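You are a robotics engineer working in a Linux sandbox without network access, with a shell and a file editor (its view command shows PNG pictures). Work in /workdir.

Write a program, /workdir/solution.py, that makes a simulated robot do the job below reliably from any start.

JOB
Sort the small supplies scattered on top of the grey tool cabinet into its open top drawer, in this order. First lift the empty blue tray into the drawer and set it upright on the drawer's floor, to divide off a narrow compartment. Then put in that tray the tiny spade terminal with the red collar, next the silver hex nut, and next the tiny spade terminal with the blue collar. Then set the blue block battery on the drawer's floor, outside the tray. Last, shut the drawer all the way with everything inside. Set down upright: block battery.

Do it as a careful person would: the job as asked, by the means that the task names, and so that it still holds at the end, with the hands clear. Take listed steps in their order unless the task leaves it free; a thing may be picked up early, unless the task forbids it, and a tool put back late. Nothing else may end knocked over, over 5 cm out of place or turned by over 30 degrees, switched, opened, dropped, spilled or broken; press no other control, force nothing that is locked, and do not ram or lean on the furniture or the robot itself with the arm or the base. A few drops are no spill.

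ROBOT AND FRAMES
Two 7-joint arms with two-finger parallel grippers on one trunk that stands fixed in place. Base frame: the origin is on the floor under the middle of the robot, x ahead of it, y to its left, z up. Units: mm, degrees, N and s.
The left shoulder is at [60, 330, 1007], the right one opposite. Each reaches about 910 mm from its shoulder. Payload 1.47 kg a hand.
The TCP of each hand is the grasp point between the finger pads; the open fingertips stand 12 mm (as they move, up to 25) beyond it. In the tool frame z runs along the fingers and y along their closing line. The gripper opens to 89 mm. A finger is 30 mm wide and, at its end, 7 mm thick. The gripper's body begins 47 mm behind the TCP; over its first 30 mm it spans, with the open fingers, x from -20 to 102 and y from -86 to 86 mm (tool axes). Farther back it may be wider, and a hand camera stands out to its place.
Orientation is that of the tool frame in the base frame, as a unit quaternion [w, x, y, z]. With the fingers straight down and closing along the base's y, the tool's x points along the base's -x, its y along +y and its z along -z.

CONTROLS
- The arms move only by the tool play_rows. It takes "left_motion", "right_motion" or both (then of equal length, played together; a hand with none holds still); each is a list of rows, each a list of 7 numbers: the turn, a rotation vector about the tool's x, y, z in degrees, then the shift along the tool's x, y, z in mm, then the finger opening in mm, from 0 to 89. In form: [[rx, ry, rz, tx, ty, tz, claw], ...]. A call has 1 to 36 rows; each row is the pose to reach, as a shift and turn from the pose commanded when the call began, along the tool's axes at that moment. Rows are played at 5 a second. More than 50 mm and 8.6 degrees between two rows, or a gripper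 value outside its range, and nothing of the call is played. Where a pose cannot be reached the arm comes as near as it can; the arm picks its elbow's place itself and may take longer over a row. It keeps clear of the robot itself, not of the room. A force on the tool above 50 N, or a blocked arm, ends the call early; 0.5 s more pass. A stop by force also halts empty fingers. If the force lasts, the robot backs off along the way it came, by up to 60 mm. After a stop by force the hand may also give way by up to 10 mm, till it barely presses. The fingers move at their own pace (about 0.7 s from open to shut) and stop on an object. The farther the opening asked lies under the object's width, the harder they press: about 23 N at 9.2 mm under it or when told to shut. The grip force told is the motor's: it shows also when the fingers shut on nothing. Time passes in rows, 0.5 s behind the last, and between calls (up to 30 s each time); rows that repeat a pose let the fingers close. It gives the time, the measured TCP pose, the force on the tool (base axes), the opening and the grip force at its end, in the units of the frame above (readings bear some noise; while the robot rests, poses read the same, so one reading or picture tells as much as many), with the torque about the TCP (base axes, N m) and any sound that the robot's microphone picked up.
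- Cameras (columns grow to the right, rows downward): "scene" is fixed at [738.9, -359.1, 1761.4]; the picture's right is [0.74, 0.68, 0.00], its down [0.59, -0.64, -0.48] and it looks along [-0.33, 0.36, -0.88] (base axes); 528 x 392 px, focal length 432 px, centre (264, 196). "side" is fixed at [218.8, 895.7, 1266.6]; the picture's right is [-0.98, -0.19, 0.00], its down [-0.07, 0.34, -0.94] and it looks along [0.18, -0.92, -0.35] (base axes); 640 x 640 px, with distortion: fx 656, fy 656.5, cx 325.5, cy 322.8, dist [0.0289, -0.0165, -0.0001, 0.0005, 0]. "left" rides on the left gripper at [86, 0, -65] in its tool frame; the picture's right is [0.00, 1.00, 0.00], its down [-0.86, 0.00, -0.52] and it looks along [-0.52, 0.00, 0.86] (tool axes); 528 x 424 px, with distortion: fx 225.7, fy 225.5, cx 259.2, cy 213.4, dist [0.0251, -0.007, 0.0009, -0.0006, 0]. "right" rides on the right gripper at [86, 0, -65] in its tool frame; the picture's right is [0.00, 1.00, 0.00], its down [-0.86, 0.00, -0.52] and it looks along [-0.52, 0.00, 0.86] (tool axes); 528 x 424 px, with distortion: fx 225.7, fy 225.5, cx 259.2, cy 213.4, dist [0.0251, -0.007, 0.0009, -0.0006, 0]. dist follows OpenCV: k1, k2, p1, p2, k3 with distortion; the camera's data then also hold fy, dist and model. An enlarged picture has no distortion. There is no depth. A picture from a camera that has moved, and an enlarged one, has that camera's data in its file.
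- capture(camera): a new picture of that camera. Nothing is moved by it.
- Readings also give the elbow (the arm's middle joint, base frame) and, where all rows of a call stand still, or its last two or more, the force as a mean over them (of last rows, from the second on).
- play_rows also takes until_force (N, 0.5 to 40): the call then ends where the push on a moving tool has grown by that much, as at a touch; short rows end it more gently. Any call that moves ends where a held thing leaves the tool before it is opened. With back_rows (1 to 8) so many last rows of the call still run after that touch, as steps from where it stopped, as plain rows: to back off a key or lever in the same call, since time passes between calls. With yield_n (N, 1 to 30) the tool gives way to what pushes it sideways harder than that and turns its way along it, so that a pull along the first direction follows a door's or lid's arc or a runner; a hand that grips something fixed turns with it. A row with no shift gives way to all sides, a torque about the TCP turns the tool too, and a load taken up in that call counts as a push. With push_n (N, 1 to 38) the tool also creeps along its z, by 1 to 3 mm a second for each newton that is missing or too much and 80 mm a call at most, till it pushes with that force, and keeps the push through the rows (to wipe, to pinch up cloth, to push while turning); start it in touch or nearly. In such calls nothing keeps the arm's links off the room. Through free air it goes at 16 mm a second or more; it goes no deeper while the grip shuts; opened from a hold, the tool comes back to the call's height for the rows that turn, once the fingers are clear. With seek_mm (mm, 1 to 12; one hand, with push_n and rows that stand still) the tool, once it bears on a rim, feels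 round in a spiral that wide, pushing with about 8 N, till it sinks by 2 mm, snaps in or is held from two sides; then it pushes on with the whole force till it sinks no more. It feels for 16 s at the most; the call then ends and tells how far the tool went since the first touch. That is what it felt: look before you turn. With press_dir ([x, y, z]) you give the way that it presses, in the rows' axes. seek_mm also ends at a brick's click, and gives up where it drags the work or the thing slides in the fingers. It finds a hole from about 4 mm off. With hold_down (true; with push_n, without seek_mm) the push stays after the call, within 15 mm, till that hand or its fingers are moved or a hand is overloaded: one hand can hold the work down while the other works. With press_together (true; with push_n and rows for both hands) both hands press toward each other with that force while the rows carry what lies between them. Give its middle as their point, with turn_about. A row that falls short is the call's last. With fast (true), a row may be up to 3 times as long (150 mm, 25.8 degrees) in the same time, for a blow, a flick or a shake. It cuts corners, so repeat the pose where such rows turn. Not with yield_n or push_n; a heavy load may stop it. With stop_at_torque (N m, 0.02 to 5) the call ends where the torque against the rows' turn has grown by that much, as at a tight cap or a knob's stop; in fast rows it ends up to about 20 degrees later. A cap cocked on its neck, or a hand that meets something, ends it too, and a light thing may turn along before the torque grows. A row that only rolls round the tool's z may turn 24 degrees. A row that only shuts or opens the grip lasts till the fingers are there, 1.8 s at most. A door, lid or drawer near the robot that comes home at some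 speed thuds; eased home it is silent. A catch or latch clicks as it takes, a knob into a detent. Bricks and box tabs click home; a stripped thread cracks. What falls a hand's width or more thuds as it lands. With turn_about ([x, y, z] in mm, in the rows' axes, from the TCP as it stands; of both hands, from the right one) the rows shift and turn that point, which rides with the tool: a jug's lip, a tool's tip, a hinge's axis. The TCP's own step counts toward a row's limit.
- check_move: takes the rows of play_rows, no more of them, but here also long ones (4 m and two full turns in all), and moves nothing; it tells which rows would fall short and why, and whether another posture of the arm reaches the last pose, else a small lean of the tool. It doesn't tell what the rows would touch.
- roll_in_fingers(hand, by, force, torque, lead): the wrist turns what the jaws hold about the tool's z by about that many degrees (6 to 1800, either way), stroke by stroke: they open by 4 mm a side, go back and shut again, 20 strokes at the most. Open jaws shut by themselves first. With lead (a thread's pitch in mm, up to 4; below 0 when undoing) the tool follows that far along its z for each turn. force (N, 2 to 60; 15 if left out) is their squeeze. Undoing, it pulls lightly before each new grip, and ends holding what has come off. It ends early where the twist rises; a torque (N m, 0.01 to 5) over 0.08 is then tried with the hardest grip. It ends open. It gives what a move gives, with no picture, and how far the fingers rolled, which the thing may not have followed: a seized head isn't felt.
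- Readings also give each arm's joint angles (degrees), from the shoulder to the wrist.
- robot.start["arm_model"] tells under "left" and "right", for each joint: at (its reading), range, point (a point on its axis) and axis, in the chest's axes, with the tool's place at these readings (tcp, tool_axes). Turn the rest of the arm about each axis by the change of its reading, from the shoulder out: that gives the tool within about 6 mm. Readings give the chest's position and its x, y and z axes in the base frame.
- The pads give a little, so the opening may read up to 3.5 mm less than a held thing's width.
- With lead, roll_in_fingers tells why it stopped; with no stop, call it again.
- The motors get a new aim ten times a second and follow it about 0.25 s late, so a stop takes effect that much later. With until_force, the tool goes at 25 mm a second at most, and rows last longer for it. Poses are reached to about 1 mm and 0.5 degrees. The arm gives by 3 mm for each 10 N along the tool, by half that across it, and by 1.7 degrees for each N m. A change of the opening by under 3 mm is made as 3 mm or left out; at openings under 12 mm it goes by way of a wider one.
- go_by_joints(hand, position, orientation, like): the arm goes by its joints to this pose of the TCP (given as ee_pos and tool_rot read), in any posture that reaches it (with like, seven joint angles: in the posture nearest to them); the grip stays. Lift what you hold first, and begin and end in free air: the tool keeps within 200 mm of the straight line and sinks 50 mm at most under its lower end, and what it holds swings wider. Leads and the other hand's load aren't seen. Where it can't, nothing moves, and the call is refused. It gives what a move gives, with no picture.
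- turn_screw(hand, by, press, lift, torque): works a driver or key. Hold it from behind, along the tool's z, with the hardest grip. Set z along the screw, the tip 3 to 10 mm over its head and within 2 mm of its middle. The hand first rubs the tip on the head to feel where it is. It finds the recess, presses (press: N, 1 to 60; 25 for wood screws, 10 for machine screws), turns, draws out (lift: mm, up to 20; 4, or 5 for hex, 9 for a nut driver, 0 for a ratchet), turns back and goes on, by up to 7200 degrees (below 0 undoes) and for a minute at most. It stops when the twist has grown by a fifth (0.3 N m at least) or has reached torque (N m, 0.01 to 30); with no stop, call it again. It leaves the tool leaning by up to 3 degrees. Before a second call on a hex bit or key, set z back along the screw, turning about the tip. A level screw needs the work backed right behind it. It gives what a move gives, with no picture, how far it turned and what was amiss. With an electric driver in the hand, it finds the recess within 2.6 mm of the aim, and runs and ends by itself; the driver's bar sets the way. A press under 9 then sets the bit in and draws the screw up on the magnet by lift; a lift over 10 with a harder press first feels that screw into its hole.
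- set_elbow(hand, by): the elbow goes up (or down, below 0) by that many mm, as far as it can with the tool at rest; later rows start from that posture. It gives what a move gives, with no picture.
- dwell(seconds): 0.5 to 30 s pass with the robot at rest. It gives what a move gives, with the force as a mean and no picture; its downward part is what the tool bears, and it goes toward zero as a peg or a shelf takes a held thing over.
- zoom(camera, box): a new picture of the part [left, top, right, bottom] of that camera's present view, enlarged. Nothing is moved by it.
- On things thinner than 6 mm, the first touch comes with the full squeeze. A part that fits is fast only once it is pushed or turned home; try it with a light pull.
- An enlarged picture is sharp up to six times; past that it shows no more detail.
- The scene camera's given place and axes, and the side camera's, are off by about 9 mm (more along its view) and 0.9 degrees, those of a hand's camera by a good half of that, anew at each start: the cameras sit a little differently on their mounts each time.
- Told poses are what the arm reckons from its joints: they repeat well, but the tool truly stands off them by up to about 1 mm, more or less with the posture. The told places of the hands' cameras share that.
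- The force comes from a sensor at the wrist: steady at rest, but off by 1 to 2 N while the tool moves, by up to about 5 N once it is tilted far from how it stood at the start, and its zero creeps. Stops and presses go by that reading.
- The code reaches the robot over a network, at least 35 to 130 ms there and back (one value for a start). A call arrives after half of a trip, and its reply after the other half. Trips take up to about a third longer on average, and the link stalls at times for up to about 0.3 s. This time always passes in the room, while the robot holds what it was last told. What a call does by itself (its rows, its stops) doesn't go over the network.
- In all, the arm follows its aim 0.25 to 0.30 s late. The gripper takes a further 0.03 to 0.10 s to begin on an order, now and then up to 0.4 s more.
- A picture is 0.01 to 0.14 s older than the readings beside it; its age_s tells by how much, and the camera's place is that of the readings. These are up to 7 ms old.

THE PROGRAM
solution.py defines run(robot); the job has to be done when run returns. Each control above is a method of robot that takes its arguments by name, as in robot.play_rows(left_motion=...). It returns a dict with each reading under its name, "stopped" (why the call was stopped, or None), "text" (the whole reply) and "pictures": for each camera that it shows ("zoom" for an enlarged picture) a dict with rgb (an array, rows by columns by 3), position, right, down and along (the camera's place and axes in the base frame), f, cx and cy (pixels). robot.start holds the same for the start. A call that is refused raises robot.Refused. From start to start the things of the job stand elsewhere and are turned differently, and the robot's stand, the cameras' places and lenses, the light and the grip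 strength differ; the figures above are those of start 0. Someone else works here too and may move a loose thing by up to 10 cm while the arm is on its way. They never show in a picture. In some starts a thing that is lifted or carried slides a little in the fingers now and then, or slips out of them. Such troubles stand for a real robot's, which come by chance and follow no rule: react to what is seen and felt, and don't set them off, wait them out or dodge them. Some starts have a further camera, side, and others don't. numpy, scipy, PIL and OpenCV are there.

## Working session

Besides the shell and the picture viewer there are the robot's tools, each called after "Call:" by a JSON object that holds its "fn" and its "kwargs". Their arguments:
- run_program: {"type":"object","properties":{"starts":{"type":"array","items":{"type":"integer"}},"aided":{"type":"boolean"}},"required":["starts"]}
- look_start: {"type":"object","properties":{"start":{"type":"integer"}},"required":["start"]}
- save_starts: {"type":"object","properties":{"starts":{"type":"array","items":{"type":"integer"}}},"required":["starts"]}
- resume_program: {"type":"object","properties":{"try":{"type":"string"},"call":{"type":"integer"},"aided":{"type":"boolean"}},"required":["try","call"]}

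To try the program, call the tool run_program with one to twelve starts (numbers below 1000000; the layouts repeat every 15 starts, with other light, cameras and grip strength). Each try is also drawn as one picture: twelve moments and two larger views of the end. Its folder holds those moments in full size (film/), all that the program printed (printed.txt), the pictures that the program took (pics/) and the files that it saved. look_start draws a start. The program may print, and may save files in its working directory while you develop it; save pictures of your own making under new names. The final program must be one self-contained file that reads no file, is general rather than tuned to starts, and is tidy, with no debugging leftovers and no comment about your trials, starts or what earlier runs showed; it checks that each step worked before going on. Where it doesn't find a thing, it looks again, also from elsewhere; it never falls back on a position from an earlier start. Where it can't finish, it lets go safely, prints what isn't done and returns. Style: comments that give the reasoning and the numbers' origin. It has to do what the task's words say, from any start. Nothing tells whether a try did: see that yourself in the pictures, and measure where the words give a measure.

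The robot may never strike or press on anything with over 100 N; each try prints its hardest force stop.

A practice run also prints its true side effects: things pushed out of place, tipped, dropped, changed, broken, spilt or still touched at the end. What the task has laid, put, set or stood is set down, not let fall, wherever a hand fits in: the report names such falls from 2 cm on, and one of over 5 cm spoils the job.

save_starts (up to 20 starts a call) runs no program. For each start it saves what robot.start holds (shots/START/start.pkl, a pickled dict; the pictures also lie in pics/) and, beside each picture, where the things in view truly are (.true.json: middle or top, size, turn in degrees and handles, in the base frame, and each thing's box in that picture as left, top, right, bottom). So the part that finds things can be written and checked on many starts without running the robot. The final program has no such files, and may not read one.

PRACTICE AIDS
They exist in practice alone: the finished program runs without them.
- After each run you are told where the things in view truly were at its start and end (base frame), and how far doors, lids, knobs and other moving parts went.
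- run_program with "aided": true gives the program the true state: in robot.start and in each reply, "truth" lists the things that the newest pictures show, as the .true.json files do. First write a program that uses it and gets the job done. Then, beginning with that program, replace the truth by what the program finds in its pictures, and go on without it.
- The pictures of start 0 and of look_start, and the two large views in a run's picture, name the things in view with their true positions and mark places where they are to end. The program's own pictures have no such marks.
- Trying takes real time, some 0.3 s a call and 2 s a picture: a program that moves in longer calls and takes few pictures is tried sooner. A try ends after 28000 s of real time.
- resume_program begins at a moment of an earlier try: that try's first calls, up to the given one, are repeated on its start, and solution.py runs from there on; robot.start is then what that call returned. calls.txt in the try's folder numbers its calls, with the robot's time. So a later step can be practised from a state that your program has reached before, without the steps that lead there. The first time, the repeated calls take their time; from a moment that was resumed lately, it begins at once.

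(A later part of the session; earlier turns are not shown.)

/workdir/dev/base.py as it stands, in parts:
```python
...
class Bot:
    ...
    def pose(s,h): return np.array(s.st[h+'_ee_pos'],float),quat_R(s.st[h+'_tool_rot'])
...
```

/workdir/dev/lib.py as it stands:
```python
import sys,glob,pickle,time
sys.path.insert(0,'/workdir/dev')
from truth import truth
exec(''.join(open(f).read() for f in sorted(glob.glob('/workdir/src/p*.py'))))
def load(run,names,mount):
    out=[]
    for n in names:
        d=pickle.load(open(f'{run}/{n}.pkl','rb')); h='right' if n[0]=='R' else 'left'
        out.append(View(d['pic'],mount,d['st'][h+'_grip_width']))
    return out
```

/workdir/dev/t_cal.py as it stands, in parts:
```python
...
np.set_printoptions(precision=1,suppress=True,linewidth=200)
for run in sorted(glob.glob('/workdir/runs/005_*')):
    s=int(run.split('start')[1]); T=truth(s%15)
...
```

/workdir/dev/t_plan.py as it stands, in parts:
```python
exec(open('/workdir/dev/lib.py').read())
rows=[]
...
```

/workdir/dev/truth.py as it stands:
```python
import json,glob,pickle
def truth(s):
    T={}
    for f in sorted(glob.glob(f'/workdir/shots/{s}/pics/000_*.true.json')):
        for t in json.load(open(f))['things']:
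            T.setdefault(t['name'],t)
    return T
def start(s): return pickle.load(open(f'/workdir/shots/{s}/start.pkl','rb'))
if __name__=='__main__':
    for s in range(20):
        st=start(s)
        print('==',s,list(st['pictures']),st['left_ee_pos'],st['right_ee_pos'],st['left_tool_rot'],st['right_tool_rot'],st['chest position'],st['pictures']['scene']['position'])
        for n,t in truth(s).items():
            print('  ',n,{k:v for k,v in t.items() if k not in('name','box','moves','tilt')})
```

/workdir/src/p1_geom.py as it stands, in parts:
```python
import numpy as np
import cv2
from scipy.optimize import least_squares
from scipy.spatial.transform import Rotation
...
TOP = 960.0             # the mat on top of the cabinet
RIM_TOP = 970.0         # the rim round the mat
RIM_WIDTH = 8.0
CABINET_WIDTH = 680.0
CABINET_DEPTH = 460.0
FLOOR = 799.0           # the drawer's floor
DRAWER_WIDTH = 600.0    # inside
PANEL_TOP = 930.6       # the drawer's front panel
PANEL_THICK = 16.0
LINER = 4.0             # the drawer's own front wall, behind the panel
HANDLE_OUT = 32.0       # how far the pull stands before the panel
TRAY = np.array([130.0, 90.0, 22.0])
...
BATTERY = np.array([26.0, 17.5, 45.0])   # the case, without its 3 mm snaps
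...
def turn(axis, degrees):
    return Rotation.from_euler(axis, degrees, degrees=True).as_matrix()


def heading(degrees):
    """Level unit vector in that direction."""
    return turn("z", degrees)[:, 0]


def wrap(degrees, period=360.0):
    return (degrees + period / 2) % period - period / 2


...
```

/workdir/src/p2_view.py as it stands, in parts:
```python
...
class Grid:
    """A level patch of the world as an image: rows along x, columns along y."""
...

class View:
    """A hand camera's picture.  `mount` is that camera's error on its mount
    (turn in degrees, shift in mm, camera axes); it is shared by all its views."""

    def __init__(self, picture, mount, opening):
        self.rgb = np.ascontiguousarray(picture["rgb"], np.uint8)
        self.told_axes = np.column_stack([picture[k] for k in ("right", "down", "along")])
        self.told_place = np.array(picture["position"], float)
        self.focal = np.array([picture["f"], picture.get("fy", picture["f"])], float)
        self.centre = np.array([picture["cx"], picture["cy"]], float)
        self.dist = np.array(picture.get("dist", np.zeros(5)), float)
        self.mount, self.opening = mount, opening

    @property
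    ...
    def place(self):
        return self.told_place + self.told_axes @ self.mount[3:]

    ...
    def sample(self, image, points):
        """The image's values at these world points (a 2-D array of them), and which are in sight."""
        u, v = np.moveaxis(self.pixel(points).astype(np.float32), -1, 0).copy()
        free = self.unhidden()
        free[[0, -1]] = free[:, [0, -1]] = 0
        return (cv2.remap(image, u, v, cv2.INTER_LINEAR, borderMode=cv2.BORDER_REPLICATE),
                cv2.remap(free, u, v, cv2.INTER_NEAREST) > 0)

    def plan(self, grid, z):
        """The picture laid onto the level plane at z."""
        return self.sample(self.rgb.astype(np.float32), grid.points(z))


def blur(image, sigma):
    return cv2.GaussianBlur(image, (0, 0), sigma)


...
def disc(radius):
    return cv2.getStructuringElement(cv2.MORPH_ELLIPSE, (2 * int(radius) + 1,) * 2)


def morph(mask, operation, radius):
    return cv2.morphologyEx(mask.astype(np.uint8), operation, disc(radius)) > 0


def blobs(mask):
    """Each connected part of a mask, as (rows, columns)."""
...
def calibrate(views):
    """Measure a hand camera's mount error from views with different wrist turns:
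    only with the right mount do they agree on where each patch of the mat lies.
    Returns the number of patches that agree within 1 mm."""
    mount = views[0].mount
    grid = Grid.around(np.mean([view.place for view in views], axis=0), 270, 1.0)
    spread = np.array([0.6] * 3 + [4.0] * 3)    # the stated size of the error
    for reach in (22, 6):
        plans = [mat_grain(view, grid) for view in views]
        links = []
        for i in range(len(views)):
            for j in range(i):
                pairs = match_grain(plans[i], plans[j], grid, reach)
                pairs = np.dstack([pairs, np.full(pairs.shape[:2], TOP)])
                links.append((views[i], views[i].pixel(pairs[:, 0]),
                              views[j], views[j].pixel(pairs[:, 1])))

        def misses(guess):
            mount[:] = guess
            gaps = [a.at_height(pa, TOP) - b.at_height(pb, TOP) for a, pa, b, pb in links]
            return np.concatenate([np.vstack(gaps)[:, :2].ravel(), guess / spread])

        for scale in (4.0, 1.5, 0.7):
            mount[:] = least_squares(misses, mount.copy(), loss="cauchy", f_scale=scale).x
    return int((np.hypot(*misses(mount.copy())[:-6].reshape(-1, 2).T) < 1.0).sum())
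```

View /workdir/dev/v.png

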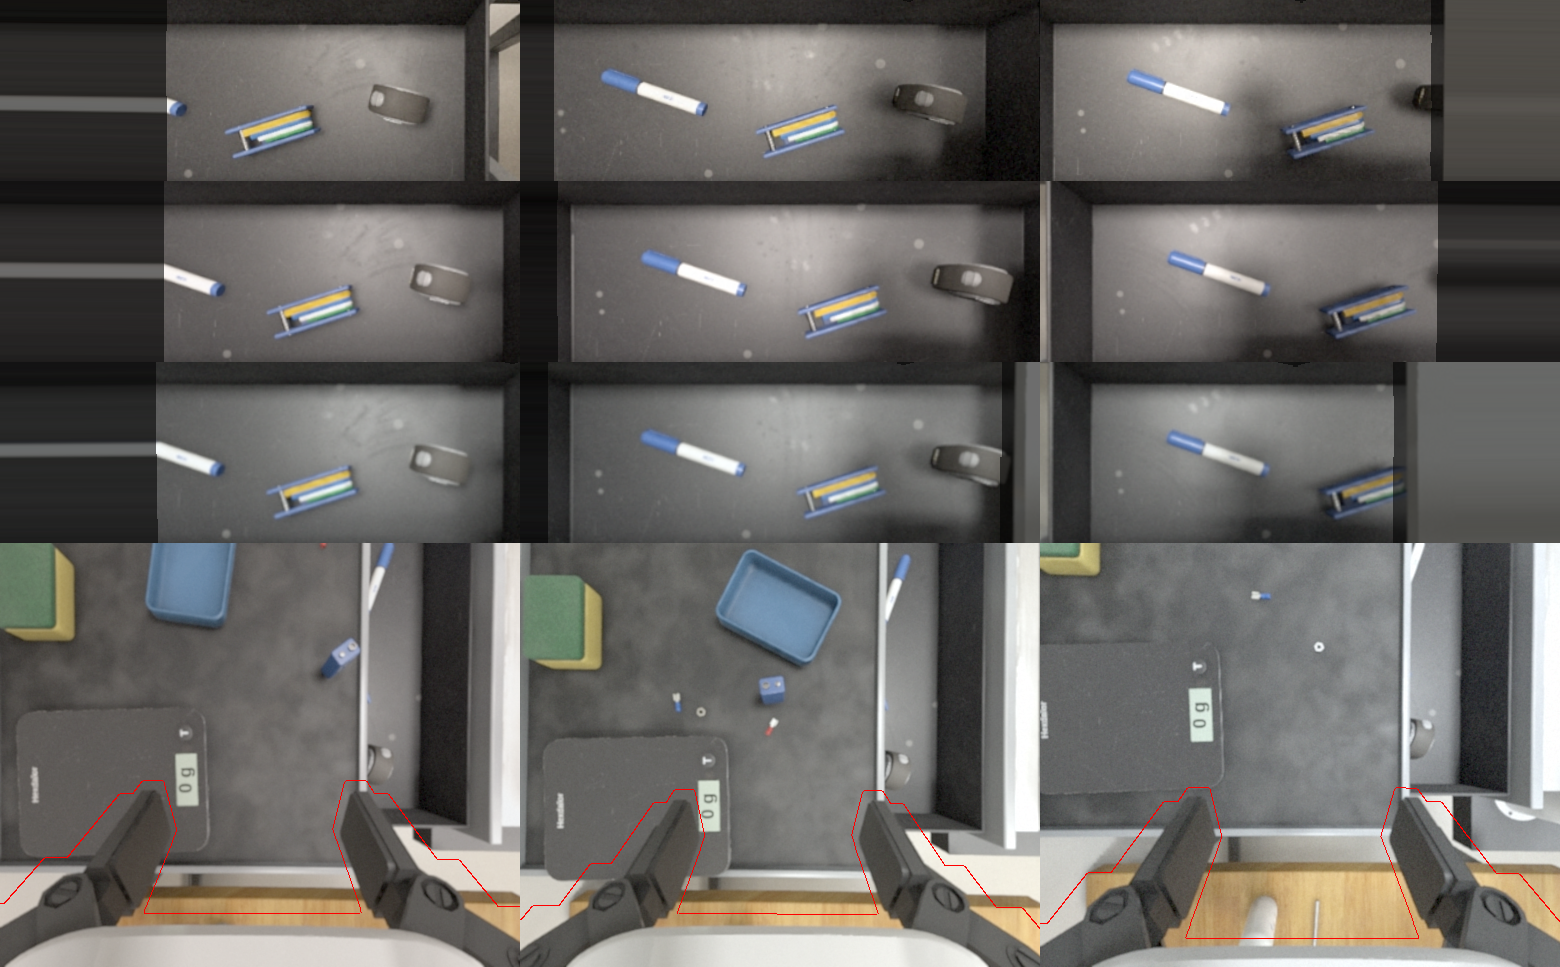

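```bash
cd /workdir; cat > src/p3_find.py <<'E'


# ---------------------------------------------------------------------------
# The cabinet
# ---------------------------------------------------------------------------
class Cabinet:
    """Its frame: origin in the middle of the top's front edge, u into it, v to the left."""

    def __init__(self, origin, yaw):
        self.origin, self.yaw = np.array(origin, float), yaw
        self.panel = 0.0    # u of the inner face of the drawer's front panel

    def world(self, u, v, z=None):
        xy = self.origin + np.stack(np.broadcast_arrays(u, v), -1) @ turn("z", self.yaw)[:2, :2].T
        return xy if z is None else np.concatenate([xy, np.full_like(xy[..., :1], z)], -1)

    def local(self, xy):
        uv = (np.asarray(xy, float)[..., :2] - self.origin) @ turn("z", self.yaw)[:2, :2]
        return uv[..., 0], uv[..., 1]

    def on_mat(self, xy, margin=0.0):
        u, v = self.local(xy)
        inset = RIM_WIDTH + margin
        return (u > inset) & (u < CABINET_DEPTH - inset) & (np.abs(v) < CABINET_WIDTH / 2 - inset)

    def in_drawer(self, xy, margin=0.0, beyond=0.0):
        """Over the drawer's floor, as far as it is open (and `beyond` that, under the top)."""
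        u, v = self.local(xy)
        return ((u > self.panel + LINER + margin) & (u < beyond - margin)
                & (np.abs(v) < DRAWER_WIDTH / 2 - margin))


def edge_profile(views, cabinet, z, u, v, axis):
    """How much lighter it gets toward rising u (axis 0) or v (axis 1), on average
    along the other direction.  Steps are capped, so only a long edge counts."""
    points = cabinet.world(*np.meshgrid(u, v, indexing="ij"), z)
    total, count = 0.0, 0.0
    for view in views:
        light, seen = view.sample(np.log(view.rgb.mean(2, dtype=np.float32) + 8), points)
        step = np.roll(light, -2, axis) - np.roll(light, 2, axis)
        seen = np.roll(seen, -2, axis) & np.roll(seen, 2, axis)
        total = total + (np.tanh(step) * seen).sum(1 - axis)
        count = count + seen.sum(1 - axis)
    profile = total / np.maximum(count, 30)
    profile[:2] = profile[-2:] = 0
    return profile


def find_cabinet(views):
    """The pale rim frames the dark mat: find the place and turn of that frame."""
    inner_width, inner_depth = (int(size - 2 * RIM_WIDTH) for size in (CABINET_WIDTH, CABINET_DEPTH))
    middle = np.mean([view.place[:2] for view in views], axis=0)
    half_height = (TOP + RIM_TOP) / 2
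    u, v = np.arange(-380.0, 460.0), np.arange(-520.0, 520.0)
    found = []
    for yaw in np.arange(-8.0, 8.1, 1.0):
        frame = Cabinet(middle, yaw)
        along = edge_profile(views, frame, half_height, u, np.arange(-220.0, 220.0, 8), 0)
        across = edge_profile(views, frame, half_height, np.arange(-140.0, 200.0, 8), v, 1)
        front = along[inner_depth:] - along[:-inner_depth]
        right = across[inner_width:] - across[:-inner_width]
        found.append((front.max() + right.max(), yaw,
                      frame.world(u[front.argmax()] - RIM_WIDTH, v[right.argmax()] + inner_width / 2)))
    strength, yaw, origin = max(found, key=lambda item: item[0])
    return Cabinet(origin, yaw) if strength > 0.6 else None


def refine_front(views, cabinet):
    """From over the drawer the rim's upper inner edge stands sharp against the mat."""
    u, places = np.arange(-4.0, 22.0, 0.5), []
    for side in (-1, 1):
        profile = -edge_profile(views, cabinet, RIM_TOP, u, side * np.arange(60.0, 280.0, 4), 0)
        peak = profile > 0.6 * profile.max()
        places.append(np.average(u[peak], weights=profile[peak]) - RIM_WIDTH)
    cabinet.origin = cabinet.world(np.mean(places), 0.0)
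    cabinet.yaw += np.degrees(np.arctan2(places[0] - places[1], 340.0))


def find_panel(views, cabinet):
    """u of the drawer panel's inner face.  Going inward, the bright pull begins
    and, a known way on, the pale panel gives way to the black inside."""
    u, v = np.arange(-420.0, 30.0), np.arange(-200.0, 200.0, 4)
    pull = edge_profile(views, cabinet, PANEL_TOP - 2.5, u, v, 0)
    inside = -edge_profile(views, cabinet, WALL_TOP, u, v, 0)
    span = int(HANDLE_OUT + PANEL_THICK)
    both = pull[:-span] + cv2.dilate(inside[:, None], np.ones((9, 1)))[span:, 0]
    return u[both.argmax()] + span if both.max() > 0.5 else None


def sharp_things(view, grid, z, region, slope):
    """In plan, what stands out from a plain grey ground by a sharp edge or by colour."""
    rgb, seen = view.plan(grid, z)
    seen = morph(seen & region, cv2.MORPH_ERODE, 3 / grid.cell)
    if not seen.any():
        return seen, seen
    rgb = blur(balanced(rgb, seen), 1.0 / grid.cell)
    light = np.log(rgb.mean(2) + 12)
    edge = np.hypot(cv2.Sobel(light, cv2.CV_32F, 1, 0), cv2.Sobel(light, cv2.CV_32F, 0, 1)) / 8
    colour = np.ptp(rgb, axis=2) / (rgb.mean(2) + 25)
    return seen & ((edge > slope * grid.cell) | (colour > 0.3)), seen


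def drawer_clutter(views, cabinet, grid):
    """The cells of the grid that things in the drawer cover."""
    floor = Grid(*np.ravel([(c.min(), c.max()) for c in np.moveaxis(grid.xy, -1, 0)]), 1.0)
    outlines = []
    for view in views:
        # The view reaches under the top only as far as the front rail lets it.
        u = cabinet.local(view.place)[0]
        beyond = min(-u * (z - FLOOR) / (view.place[2] - z) for z in (PANEL_TOP, RIM_TOP))
        marks, seen = sharp_things(view, floor, FLOOR, cabinet.in_drawer(floor.xy, 3, beyond), 0.06)
        filled = np.zeros(floor.shape, np.uint8)
        for rows, cols in blobs(morph(marks, cv2.MORPH_CLOSE, 4)):
            if max(np.ptp(rows), np.ptp(cols)) > 22:    # smaller marks are stains
                cv2.fillConvexPoly(filled, cv2.convexHull(np.column_stack([cols, rows])), 1)
        outlines.append((view, filled, seen.astype(np.uint8)))
    covered = np.zeros(grid.shape, bool)
    for height in (8.0, 28.0):
        # A place is taken if it lies inside an outline in every view that sees it.
        votes, voters = 0, 0
        for view, filled, seen in outlines:
            eye = view.place
            behind = eye[:2] + (grid.xy - eye[:2]) * (eye[2] - FLOOR) / (eye[2] - FLOOR - height)
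            rows, cols = np.moveaxis((behind - floor.origin).astype(np.float32), -1, 0).copy()
            sees = cv2.remap(seen, cols, rows, cv2.INTER_NEAREST)
            voters = voters + sees
            votes = votes + sees * cv2.remap(filled, cols, rows, cv2.INTER_NEAREST)
        covered |= (votes == voters) & (votes > 0)
    return covered


def balanced(rgb, ground):
    """Take out the camera's colour cast: mat and drawer floor are grey."""
    grey = np.median(rgb[ground], axis=0) + 1
    return (rgb * np.clip(grey.mean() / grey, 0.75, 1.33)).astype(np.float32)
E
sed -i 's/^LINER = 4.0 .*/LINER = 4.0             # the drawer'"'"'s own front wall, behind the panel\nWALL_TOP = 905.0        # the drawer'"'"'s black walls/' src/p1_geom.py
cat > dev/t_cab.py <<'E'
exec(open('/workdir/dev/lib.py').read())
np.set_printoptions(precision=1,suppress=True,linewidth=200)
ims=[]
for run in sorted(glob.glob('/workdir/runs/005_*')):
    s=int(run.split('start')[1]); T=truth(s%15)
    mr=np.zeros(6); R=load(run,['R1','R2','R3'],mr); calibrate(R)
    ml=np.zeros(6); L=load(run,['L1','L2','L3'],ml); calibrate(L)
    D=load(run,['D1','D2','D3'],ml); t=time.time()
    cab=find_cabinet(R+L); o=cab.origin.copy(),cab.yaw; t1=time.time()
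    refine_front(D,cab); cab.panel=find_panel(D,cab)
    g=Grid(200,460,-310,380,2.0); cl=drawer_clutter(D,cab,g)
    print(s,o,cab.origin,'%.2f'%cab.yaw,cab.panel,T['top tool cabinet drawer']['centre'][1],'%.1f %.1f'%(t1-t,time.time()-t1))
    if s==1:
        u=np.arange(-250.,-150,2)
        for z in (890,900,910,920,930):
            p=-edge_profile(D,cab,z,u,np.arange(-200.,200,4),0); print(z,u[p.argmax()],p.max())
    im,_=D[1].plan(g,FLOOR+10); im=255*(im/255)**.7; im[cv2.Canny(cl.astype(np.uint8)*255,50,100)>0]=(255,0,0); ims.append(cv2.resize(im,None,fx=1.1,fy=1.1))
cv2.imwrite('/workdir/dev/v.png',np.vstack([np.hstack(ims[i:i+4]) for i in (0,4)])[:,:,::-1].astype(np.uint8))
E
python3 dev/t_cab.py
```

```text
1 (array([406.4,  62.1]), np.float64(0.0)) [408.6  62.1] -0.07 -183.0 60.0 1.4 0.2
890 -200.0 0.8378526256930443
900 -196.0 0.839990967198422
910 -192.0 0.8422540677648013
920 -188.0 0.8434299863617996
930 -184.0 0.8443019490846446
10 (array([406.1,  60.1]), np.float64(0.0)) [408.3  60.1] -0.00 -182.0 60.0 1.4 0.2
11 (array([406.2,  62.6]), np.float64(0.0)) [409.4  62.6] -0.09 -184.0 60.0 1.3 0.2
14 (array([409. ,   7.2]), np.float64(0.0)) [411.5   7.2] 0.05 -183.0 10.0 1.4 0.2
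4 (array([407.4,   8.3]), np.float64(0.0)) [410.9   8.3] -0.10 -184.0 10.0 1.3 0.2
5 (array([408.1,  60. ]), np.float64(0.0)) [409.5  60. ] 0.04 -183.0 60.0 1.3 0.2
7 (array([408.3,  12.3]), np.float64(0.0)) [411.   12.3] 0.04 -184.0 10.0 1.3 0.2
8 (array([407.8,  62.3]), np.float64(0.0)) [410.2  62.3] 0.05 -183.0 60.0 1.3 0.2
```

View /workdir/dev/v.png

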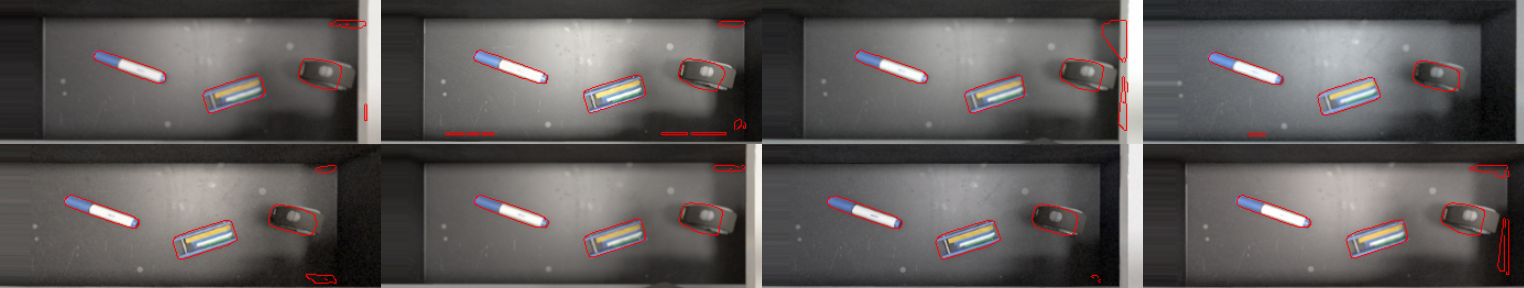

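```bash
cd /workdir; python3 - <<'E'
import re
p='src/p1_geom.py'; s=open(p).read()
s=s.replace("WALL_TOP = 905.0        # the drawer's black walls\n","")
s=s.replace("import numpy as np\nimport cv2\n","from dataclasses import dataclass, field, replace\n\nimport cv2\nimport numpy as np\n")
open(p,'w').write(s)
p='src/p2_view.py'; s=open(p).read()
s=s.replace('''class View:
    """A hand camera's picture.  `mount` is that camera's error on its mount
    (turn in degrees, shift in mm, camera axes); it is shared by all its views."""

    def __init__(self, picture, mount, opening):
''','''@dataclass
class Camera:
    """What is learnt about a hand camera: its error on the mount (turn in degrees and
    shift in mm, camera axes) and the gains that take out its colour cast."""
    mount: np.ndarray = field(default_factory=lambda: np.zeros(6))
    gains: np.ndarray = field(default_factory=lambda: np.ones(3))


class View:
    """A hand camera's picture, taken with the fingers at that opening."""

    def __init__(self, picture, camera, opening):
''')
s=s.replace("self.mount, self.opening = mount, opening","self.camera, self.mount, self.opening = camera, camera.mount, opening")
s=s.replace("return self.sample(self.rgb.astype(np.float32), grid.points(z))","return self.sample((self.rgb * self.camera.gains).astype(np.float32), grid.points(z))")
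s=s.replace('''    return int((np.hypot(*misses''','''    # The mat is grey, which gives the colour cast.
    grey = np.median(np.vstack([view.plan(grid, TOP)[0][bare]
                                for view, (_, bare) in zip(views, plans)]), axis=0) + 1
    views[0].camera.gains *= grey.mean() / grey
    return int((np.hypot(*misses''')
open(p,'w').write(s)
p='src/p3_find.py'; s=open(p).read()
s=s.replace("-edge_profile(views, cabinet, WALL_TOP, u, v, 0)","-edge_profile(views, cabinet, PANEL_TOP, u, v, 0)")
s=s.replace("both = pull[:-span] + cv2.dilate(inside[:, None], np.ones((9, 1)))[span:, 0]","both = pull[:-span] + inside[span:]")
s=s.replace("rgb = blur(balanced(rgb, seen), 1.0 / grid.cell)","rgb = blur(rgb, 1.0 / grid.cell)")
s=s[:s.index("\n\ndef balanced")]
open(p,'w').write(s)
E
cat > src/p4_things.py <<'E'


# ---------------------------------------------------------------------------
# The things
# ---------------------------------------------------------------------------
@dataclass
class Thing:
    xy: np.ndarray
    z: float                # the surface it rests on
    yaw: float              # long side; nut: a flat's line; terminal: from collar to blade
    score: float = 0.0      # higher is surer
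    size: np.ndarray = None  # tray and battery: length, width and height as it lies


DIRECTIONS = np.array([heading(angle)[:2] for angle in np.arange(0, 360, 7.5)])
BATTERY_LYING = (BATTERY[[2, 0, 1]], BATTERY[[2, 1, 0]])


def redness(rgb):
    other = rgb[..., 1:].max(-1)
    return (rgb[..., 0] - other) / (rgb[..., 0] + other + 20)


def blueness(rgb):
    return (rgb[..., 2] - rgb[..., 0]) / (rgb[..., 2] + rgb[..., 0] + 20)


def ground_level(image, grid, width=30.0):
    """The plain ground under things much smaller than that width."""
    step = max(1, int(round(1 / grid.cell)))
    coarse = np.clip(image[::step, ::step], 0, 255).astype(np.uint8)
    level = cv2.medianBlur(coarse, int(width / (step * grid.cell)) | 1)
    return cv2.resize(level, image.shape[1::-1]).astype(np.float32)


def fit_box(eye, outline, cut, z, size, radius):
    """Fit a round-cornered box that stands at height z to its outline in plan.  Both are
    compared by how far they reach in each direction; points marked `cut` lie at the
    edge of sight and don't count."""
    reach = outline @ DIRECTIONS.T
    usable = reach.max(0) > np.max(reach[cut], axis=0, initial=-np.inf) + 0.5
    if usable.mean() < 0.5:
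        return None
    directions, reach = DIRECTIONS[usable], reach.max(0)[usable]
    gain = (eye[2] - z) / (eye[2] - z - size[2])    # the top is nearer to the eye
    eye_reach = directions @ eye[:2]

    def misses(pose):
        sides = np.abs(directions @ turn("z", pose[2])[:2, :2]) @ (size[:2] / 2 - radius)
        foot = directions @ pose[:2] + sides + radius
        return np.maximum(foot, eye_reach + gain * (foot - eye_reach)) + pose[3] - reach

    # The fourth unknown is the millimetre or so that blur adds to or takes from the outline.
    best = min((least_squares(misses, [*outline.mean(0), yaw, 0.0], loss="cauchy", f_scale=1.0,
                              bounds=([-np.inf] * 3 + [-1.5], [np.inf] * 3 + [1.5]))
                for yaw in (0, 45, 90, 135)), key=lambda fit: fit.cost)
    misfit = np.percentile(np.abs(best.fun), 75)
    return Thing(best.x[:2], z, wrap(best.x[2], 180), usable.mean() - misfit, size)


def find_boxes(kind, view, grid, z, region):
    """The tray or the battery: blue patches of the right area that a box of its size fits."""
    rgb, seen = view.plan(grid, z)
    blue = morph((blueness(blur(rgb, 0.5 / grid.cell)) > 0.17) & seen, cv2.MORPH_CLOSE, 2 / grid.cell)
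    inner = morph(np.pad(seen, 1), cv2.MORPH_ERODE, 2 / grid.cell)[1:-1, 1:-1]
    if kind == "tray":
        shapes, radius, areas, worst = [TRAY], 11.0, (4000, 25000), 2.5
    else:
        shapes, radius, areas, worst = [BATTERY, *BATTERY_LYING], 2.5, (220, 3500), 2.0
    found = []
    for rows, cols in blobs(blue):
        if not areas[0] < len(rows) * grid.cell ** 2 < areas[1]:
            continue
        patch = np.zeros(grid.shape, np.uint8)
        patch[rows, cols] = 1
        cols, rows = np.vstack(cv2.findContours(patch, cv2.RETR_EXTERNAL, cv2.CHAIN_APPROX_NONE)[0])[:, 0].T
        fits = [fit_box(view.place, grid.world(rows, cols), ~inner[rows, cols], z, size, radius)
                for size in shapes]
        fit = max(filter(None, fits), key=lambda thing: thing.score, default=None)
        if fit and fit.score > 1 - worst and region(fit.xy):
            found.append(fit)
    return found


def find_terminals(kind, view, grid, z, region):
    """A coloured collar, about 11 x 5 mm, with the pale blade on one end of it."""
    rgb, seen = view.plan(grid, z + 2.5)
    rgb = blur(rgb, 0.3 / grid.cell)
    ground = ground_level(rgb, grid)
    if kind == "red terminal":
        colour = redness(rgb)
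    else:
        colour = blueness(rgb) - np.maximum(blueness(ground) - 0.05, 0)
    pale = np.log((rgb.min(2) + 10) / (ground.min(2) + 10))
    inner = morph(seen, cv2.MORPH_ERODE, 2 / grid.cell)
    found = []
    for rows, cols in blobs(morph((colour > 0.13) & seen, cv2.MORPH_CLOSE, 1 / grid.cell)):
        points = grid.world(rows, cols)
        collar = points.mean(0)
        if not (12 < len(rows) * grid.cell ** 2 < 150 and np.ptp(points, axis=0).max() < 20
                and inner[rows, cols].all() and region(collar)):
            continue
        # The blade's middle lies 11 mm from the collar's, on the collar's long axis.
        axis = np.linalg.svd(points - collar, full_matrices=False)[2][0]
        offsets = grid.xy - collar
        blades = []
        for way in (axis, -axis):
            near = seen & (np.linalg.norm(offsets - 11 * way, axis=2) < 7)
            weights = np.clip(pale[near] - 0.25, 0, 0.5) * 2
            blades.append((weights.sum() * grid.cell ** 2, weights @ offsets[near] + 1e-3 * way))
        metal, way = max(blades, key=lambda blade: blade[0])
        way = way / np.linalg.norm(way) if metal > 8 else axis * np.sign(way @ axis)
        found.append(Thing(collar + 5.5 * way, z, np.degrees(np.arctan2(way[1], way[0])),
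                           np.percentile(colour[rows, cols], 80) + min(metal / 40, 1) / 2))
    return found


def find_nuts(view, grid, z, region):
    """A pale ring (10 mm across the flats, 5 mm bore) with plain ground all round it."""
    rgb, seen = view.plan(grid, z + 5)
    light = np.log(blur(rgb[..., 0], 0.3 / grid.cell) + 10)     # red: blue ground is dark in it
    angles = np.arange(0, 360, 7.5)

    def circle(image, radius, every):
        """The image at that distance from each cell, for each direction."""
        return np.array([cv2.warpAffine(image, np.array([[1, 0, way[1]], [0, 1, way[0]]]), grid.shape[::-1],
                                        flags=cv2.INTER_LINEAR | cv2.WARP_INVERSE_MAP,
                                        borderMode=cv2.BORDER_REPLICATE)
                         for way in DIRECTIONS[::every] * radius / grid.cell])

    ring, outside = circle(light, 3.9, 4), circle(light, 9.0, 4)
    # A low quantile over the directions: a blade or a letter is pale only on some sides.
    stands_out = np.sort(ring - outside, axis=0)[2]
    hollow = np.sort(ring, axis=0)[2:].mean(0) - blur(light, 0.6 / grid.cell)
    score = np.minimum(stands_out, 3 * hollow + 0.05)
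    score *= morph(seen, cv2.MORPH_ERODE, 8 / grid.cell)
    # The battery's snaps are rings too, but on blue that the ground further out lacks.
    blue = blueness(rgb)
    score[blur(blue, 5 / grid.cell) - ground_level(100 + 100 * blue, grid, 60) / 100 + 1 > 0.08] = 0
    found = []
    peaks = (score > 0.12) & (score == cv2.dilate(score, disc(6 / grid.cell)))
    for row, col in zip(*np.nonzero(peaks)):
        # The score has a flat top, so its middle is taken.
        near = (np.linalg.norm(grid.xy - grid.xy[row, col], axis=2) < 2.5) & (score > 0.5 * score[row, col])
        xy = grid.xy[near].mean(0)
        if region(xy):
            # Just outside the flats only the six corners are pale.
            rows, cols = ((xy + 5.3 * DIRECTIONS - grid.origin) / grid.cell).astype(np.float32).T.copy()
            rim = cv2.remap(light, cols[None], rows[None], cv2.INTER_LINEAR)[0]
            corner = np.degrees(np.angle(rim @ np.exp(6j * np.radians(angles)))) / 6
            found.append(Thing(xy, z, corner, float(score[row, col])))
    return found


def find(kind, view, grid, z, region):
    """Every likely sighting of that thing on the surface at z, where region(xy) holds."""
    if kind in ("tray", "battery"):
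        found = find_boxes(kind, view, grid, z, region)
    elif kind == "nut":
        found = find_nuts(view, grid, z, region)
    else:
        found = find_terminals(kind, view, grid, z, region)
    return sorted(found, key=lambda thing: -thing.score)
E
cat > dev/t_find.py <<'E'
exec(open('/workdir/dev/lib.py').read())
np.set_printoptions(precision=1,suppress=True,linewidth=200)
N={'tray':'small parts tray','battery':'block battery','nut':'hex nut','red terminal':'red spade terminal','blue terminal':'blue spade terminal'}
for run in sorted(glob.glob('/workdir/runs/005_*')):
    s=int(run.split('start')[1]); T=truth(s%15)
    mr=Camera(); R=load(run,['R1','R2','R3'],mr); calibrate(R)
    ml=Camera(); L=load(run,['L1','L2','L3'],ml); calibrate(L)
    cab=find_cabinet(R+L); g=Grid(380,900,-360,440,1.0)
    print('==',s,mr.gains.round(2).tolist(),ml.gains.round(2).tolist())
    for k,n in N.items():
        t=time.time(); c=np.array(T[n]['centre'][:2]); out=[]
        for v in R+L:
            for f in find(k,v,g,TOP,cab.on_mat):
                e=f.xy-c
                per={'nut':60,'tray':180,'battery':180}.get(k,360)
                out.append(('(%.0f,%.0f,%.0f|%.2f%s)'%(*e,wrap(f.yaw-T[n]['yaw'],per),f.score,' LYING' if k=='battery' and f.size[2]<40 else '')) if np.linalg.norm(e)<12 else 'FALSE[%.0f,%.0f|%.2f]'%(*f.xy,f.score))
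        print(k[:5],'%.0fs'%(time.time()-t),*out)
E
python3 dev/t_find.py
```

```text
== 1 [0.95, 1.0, 1.06] [0.95, 0.99, 1.06]
tray 0s (1,3,1|-0.13) (-2,1,-0|-0.58) (-0,1,-0|-0.57) (0,-4,0|-0.04) (-2,-2,1|-0.44) (-0,-4,-0|-0.28)
batte 0s (-1,1,-2|0.11) (-1,-1,-2|0.37) (-2,-0,3|-0.04)
nut 1s (-0,-1,29|1.00) (-0,-1,29|0.97) FALSE[773,30|0.14] (-0,-1,-29|0.78) FALSE[630,225|0.28] FALSE[621,227|0.63] FALSE[612,208|0.19] FALSE[774,110|0.15] FALSE[821,111|0.13] FALSE[790,111|0.13] (-2,-1,-29|0.66) FALSE[626,233|0.36]
red t 1s (-0,-0,-180|0.88) (-1,-1,-178|0.89) (-0,-0,-179|0.85) (-2,-1,179|0.86)
blue  1s (-0,-1,-179|0.92) (-1,-1,178|0.90) (-0,-1,179|0.89) FALSE[412,192|0.64] FALSE[415,124|0.37] FALSE[435,117|0.28] (-2,-3,-180|0.87)
== 10 [1.0, 0.96, 1.05] [0.96, 0.99, 1.05]
tray 0s (0,-2,-1|-0.02) (-0,-2,0|0.12) (-0,-2,-0|0.15) (-4,-7,-1|-0.93) (-3,-5,3|-1.38)
batte 0s (-1,-2,0|0.63)
nut 1s FALSE[631,82|0.57] FALSE[622,80|0.43] (1,-2,-29|0.59) FALSE[648,28|0.13] (-1,-2,-27|0.54) FALSE[629,65|0.46] FALSE[588,-90|0.17] FALSE[602,-85|0.13] (-1,-1,29|0.45) FALSE[678,-57|0.19] FALSE[808,144|0.13] FALSE[656,8|0.13]
red t 1s (-0,-2,180|0.84) (-0,-2,179|0.76) (-2,-1,180|0.78)
blue  1s (-1,-2,179|0.86) FALSE[716,-261|0.50] FALSE[642,-73|0.19] (-3,-2,-179|0.78)
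== 11 [0.95, 0.99, 1.07] [0.98, 0.98, 1.03]
tray 0s (-0,4,-0|-0.29) (-1,-4,0|-0.60) (-2,-3,0|-0.69)
batte 1s (-0,-1,4|-0.17) (-1,-2,1|0.45) (-1,-1,0|0.42) (-1,-1,-3|0.60)
nut 1s FALSE[773,57|0.15] (-0,-2,-25|0.78) FALSE[630,258|0.31] (-1,-2,30|1.03) FALSE[621,253|0.62] (-0,-2,-30|0.86) FALSE[626,259|0.45]
red t 1s (-0,-1,-180|0.85) (-1,-1,-179|0.85) (-1,-1,179|0.88)
blue  1s (-1,-2,179|0.91) FALSE[495,107|0.14] (-1,-1,179|0.87) FALSE[509,165|0.30] FALSE[507,157|0.24] (-1,-2,179|0.94)
== 14 [1.02, 0.98, 1.0] [1.03, 0.99, 0.99]
tray 0s (3,1,0|0.14) (1,-0,-0|0.75) (2,-0,1|0.17)
batte 1s (1,0,-1|0.39) (1,0,-2|0.13) (1,1,0|0.10) (2,-1,3|0.35)
nut 1s FALSE[832,-55|0.25] FALSE[656,167|0.62] FALSE[788,-54|0.13] (1,-0,-30|0.87) FALSE[662,171|0.53] (2,-0,-29|0.90) FALSE[666,149|0.26] (2,-0,-27|0.92) FALSE[656,151|0.57] FALSE[785,-28|0.21] FALSE[785,-42|0.18] FALSE[836,230|0.13] (2,0,30|0.86) FALSE[662,149|0.45]
red t 1s (1,-0,-180|0.90) (1,0,179|0.87) (1,-0,180|0.91) (2,-2,178|0.89)
blue  1s (1,0,179|0.92) FALSE[639,-163|0.37] FALSE[739,-213|0.31] FALSE[792,-10|0.30] FALSE[750,-204|0.28] FALSE[687,-129|0.38] (2,-0,-178|0.91) (2,-0,-176|0.89)
== 4 [0.93, 0.99, 1.09] [0.93, 1.0, 1.08]
tray 0s (1,1,-1|-0.25) (1,1,1|-0.54) (2,-8,0|-0.09) (-0,-3,2|-1.25)
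batte 1s (0,-1,1|0.54) (-0,-1,1|0.58) (-0,-1,2|0.65) (1,-4,0|-0.27)
nut 1s (0,-0,28|0.88) FALSE[756,-55|0.15] FALSE[572,165|0.65] FALSE[586,133|0.14] FALSE[595,133|0.12] (0,-0,-29|0.70) FALSE[772,-55|0.18] FALSE[727,32|0.17] FALSE[727,-48|0.15] FALSE[755,-55|0.13] FALSE[581,147|0.56] FALSE[763,226|0.28] FALSE[789,22|0.15] FALSE[725,24|0.15] FALSE[780,24|0.15] FALSE[611,-32|0.14] FALSE[641,-28|0.12] (-0,-2,-30|0.75) FALSE[577,147|0.73] FALSE[523,-44|0.14]
red t 1s (2,-1,-179|0.86) (1,-1,180|0.86) (1,-2,-180|0.89)
blue  1s (1,-0,-179|0.89) FALSE[735,-89|0.60] (-0,-0,-180|0.88) (0,-1,-180|0.89) (-0,-4,178|0.91) FALSE[607,-54|0.24]
== 5 [0.95, 1.0, 1.06] [0.95, 1.0, 1.06]
tray 0s (1,0,1|0.15) (2,-1,0|0.33) (1,-1,0|0.77) (-1,-8,0|-0.13)
batte 0s (1,-0,0|0.56) (1,-0,1|0.59)
nut 1s (1,0,-29|0.81) FALSE[632,52|0.44] (1,-0,-30|0.99) (0,-0,-29|0.99) FALSE[630,34|0.38] FALSE[621,34|0.68]
red t 1s (1,1,179|0.85) (-0,-2,180|0.86) (-1,-2,178|0.87) (-0,-1,179|0.85)
blue  1s (1,-0,-180|0.89) FALSE[649,-12|0.41] (1,0,-178|0.89) FALSE[668,-139|0.20] FALSE[674,-118|0.18] FALSE[463,-179|0.14] (1,-0,180|0.87) FALSE[453,-206|0.42] FALSE[608,-146|0.22] (-0,-2,180|0.89)
== 7 [1.0, 0.99, 1.01] [0.97, 1.01, 1.02]
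tray 0s (2,-0,1|0.19) (1,-0,0|0.57) (2,-1,1|0.19)
batte 0s (1,-1,3|0.69) (1,-0,3|0.66)
nut 1s FALSE[631,23|0.44] FALSE[805,105|0.28] FALSE[805,98|0.17] (0,0,29|0.93) FALSE[532,234|0.24] (1,-1,-27|1.13) FALSE[631,5|0.23] FALSE[813,84|0.20] FALSE[813,76|0.14] (1,-0,-29|1.15) FALSE[622,5|0.70] FALSE[805,86|0.28] FALSE[617,144|0.14] FALSE[606,140|0.13] (0,-0,27|1.20)
red t 1s (1,1,-179|0.89) (1,-0,-180|0.87) (0,-1,179|0.88) (1,-0,-180|0.89)
blue  1s FALSE[643,-141|0.23] (1,-0,-180|0.92) FALSE[709,-115|0.16] FALSE[735,-141|0.14]
== 8 [0.97, 0.99, 1.05] [0.94, 1.0, 1.07]
tray 0s (2,1,0|-0.34) (0,-0,0|0.66) (1,1,0|-0.25) (0,-5,0|0.16)
batte 0s (0,-0,-0|0.47) (-0,-0,-1|0.51) (-0,-0,-2|0.69)
nut 1s (0,0,-29|0.83) FALSE[802,2|0.15] FALSE[834,-3|0.13] FALSE[843,-3|0.13] (0,0,-26|0.61) (0,-1,30|0.97) FALSE[662,202|0.26] FALSE[652,198|0.47] FALSE[801,33|0.17] FALSE[636,187|0.12] FALSE[717,-6|0.12] (0,-1,-30|0.75) FALSE[660,202|0.29]
red t 1s (0,-0,-179|0.87) (0,-1,180|0.91)
blue  1s (0,1,-180|0.87) FALSE[504,-235|0.47] (0,1,-179|0.85) FALSE[673,-85|0.16] (1,-1,179|0.92) (0,-1,-180|0.90)
```

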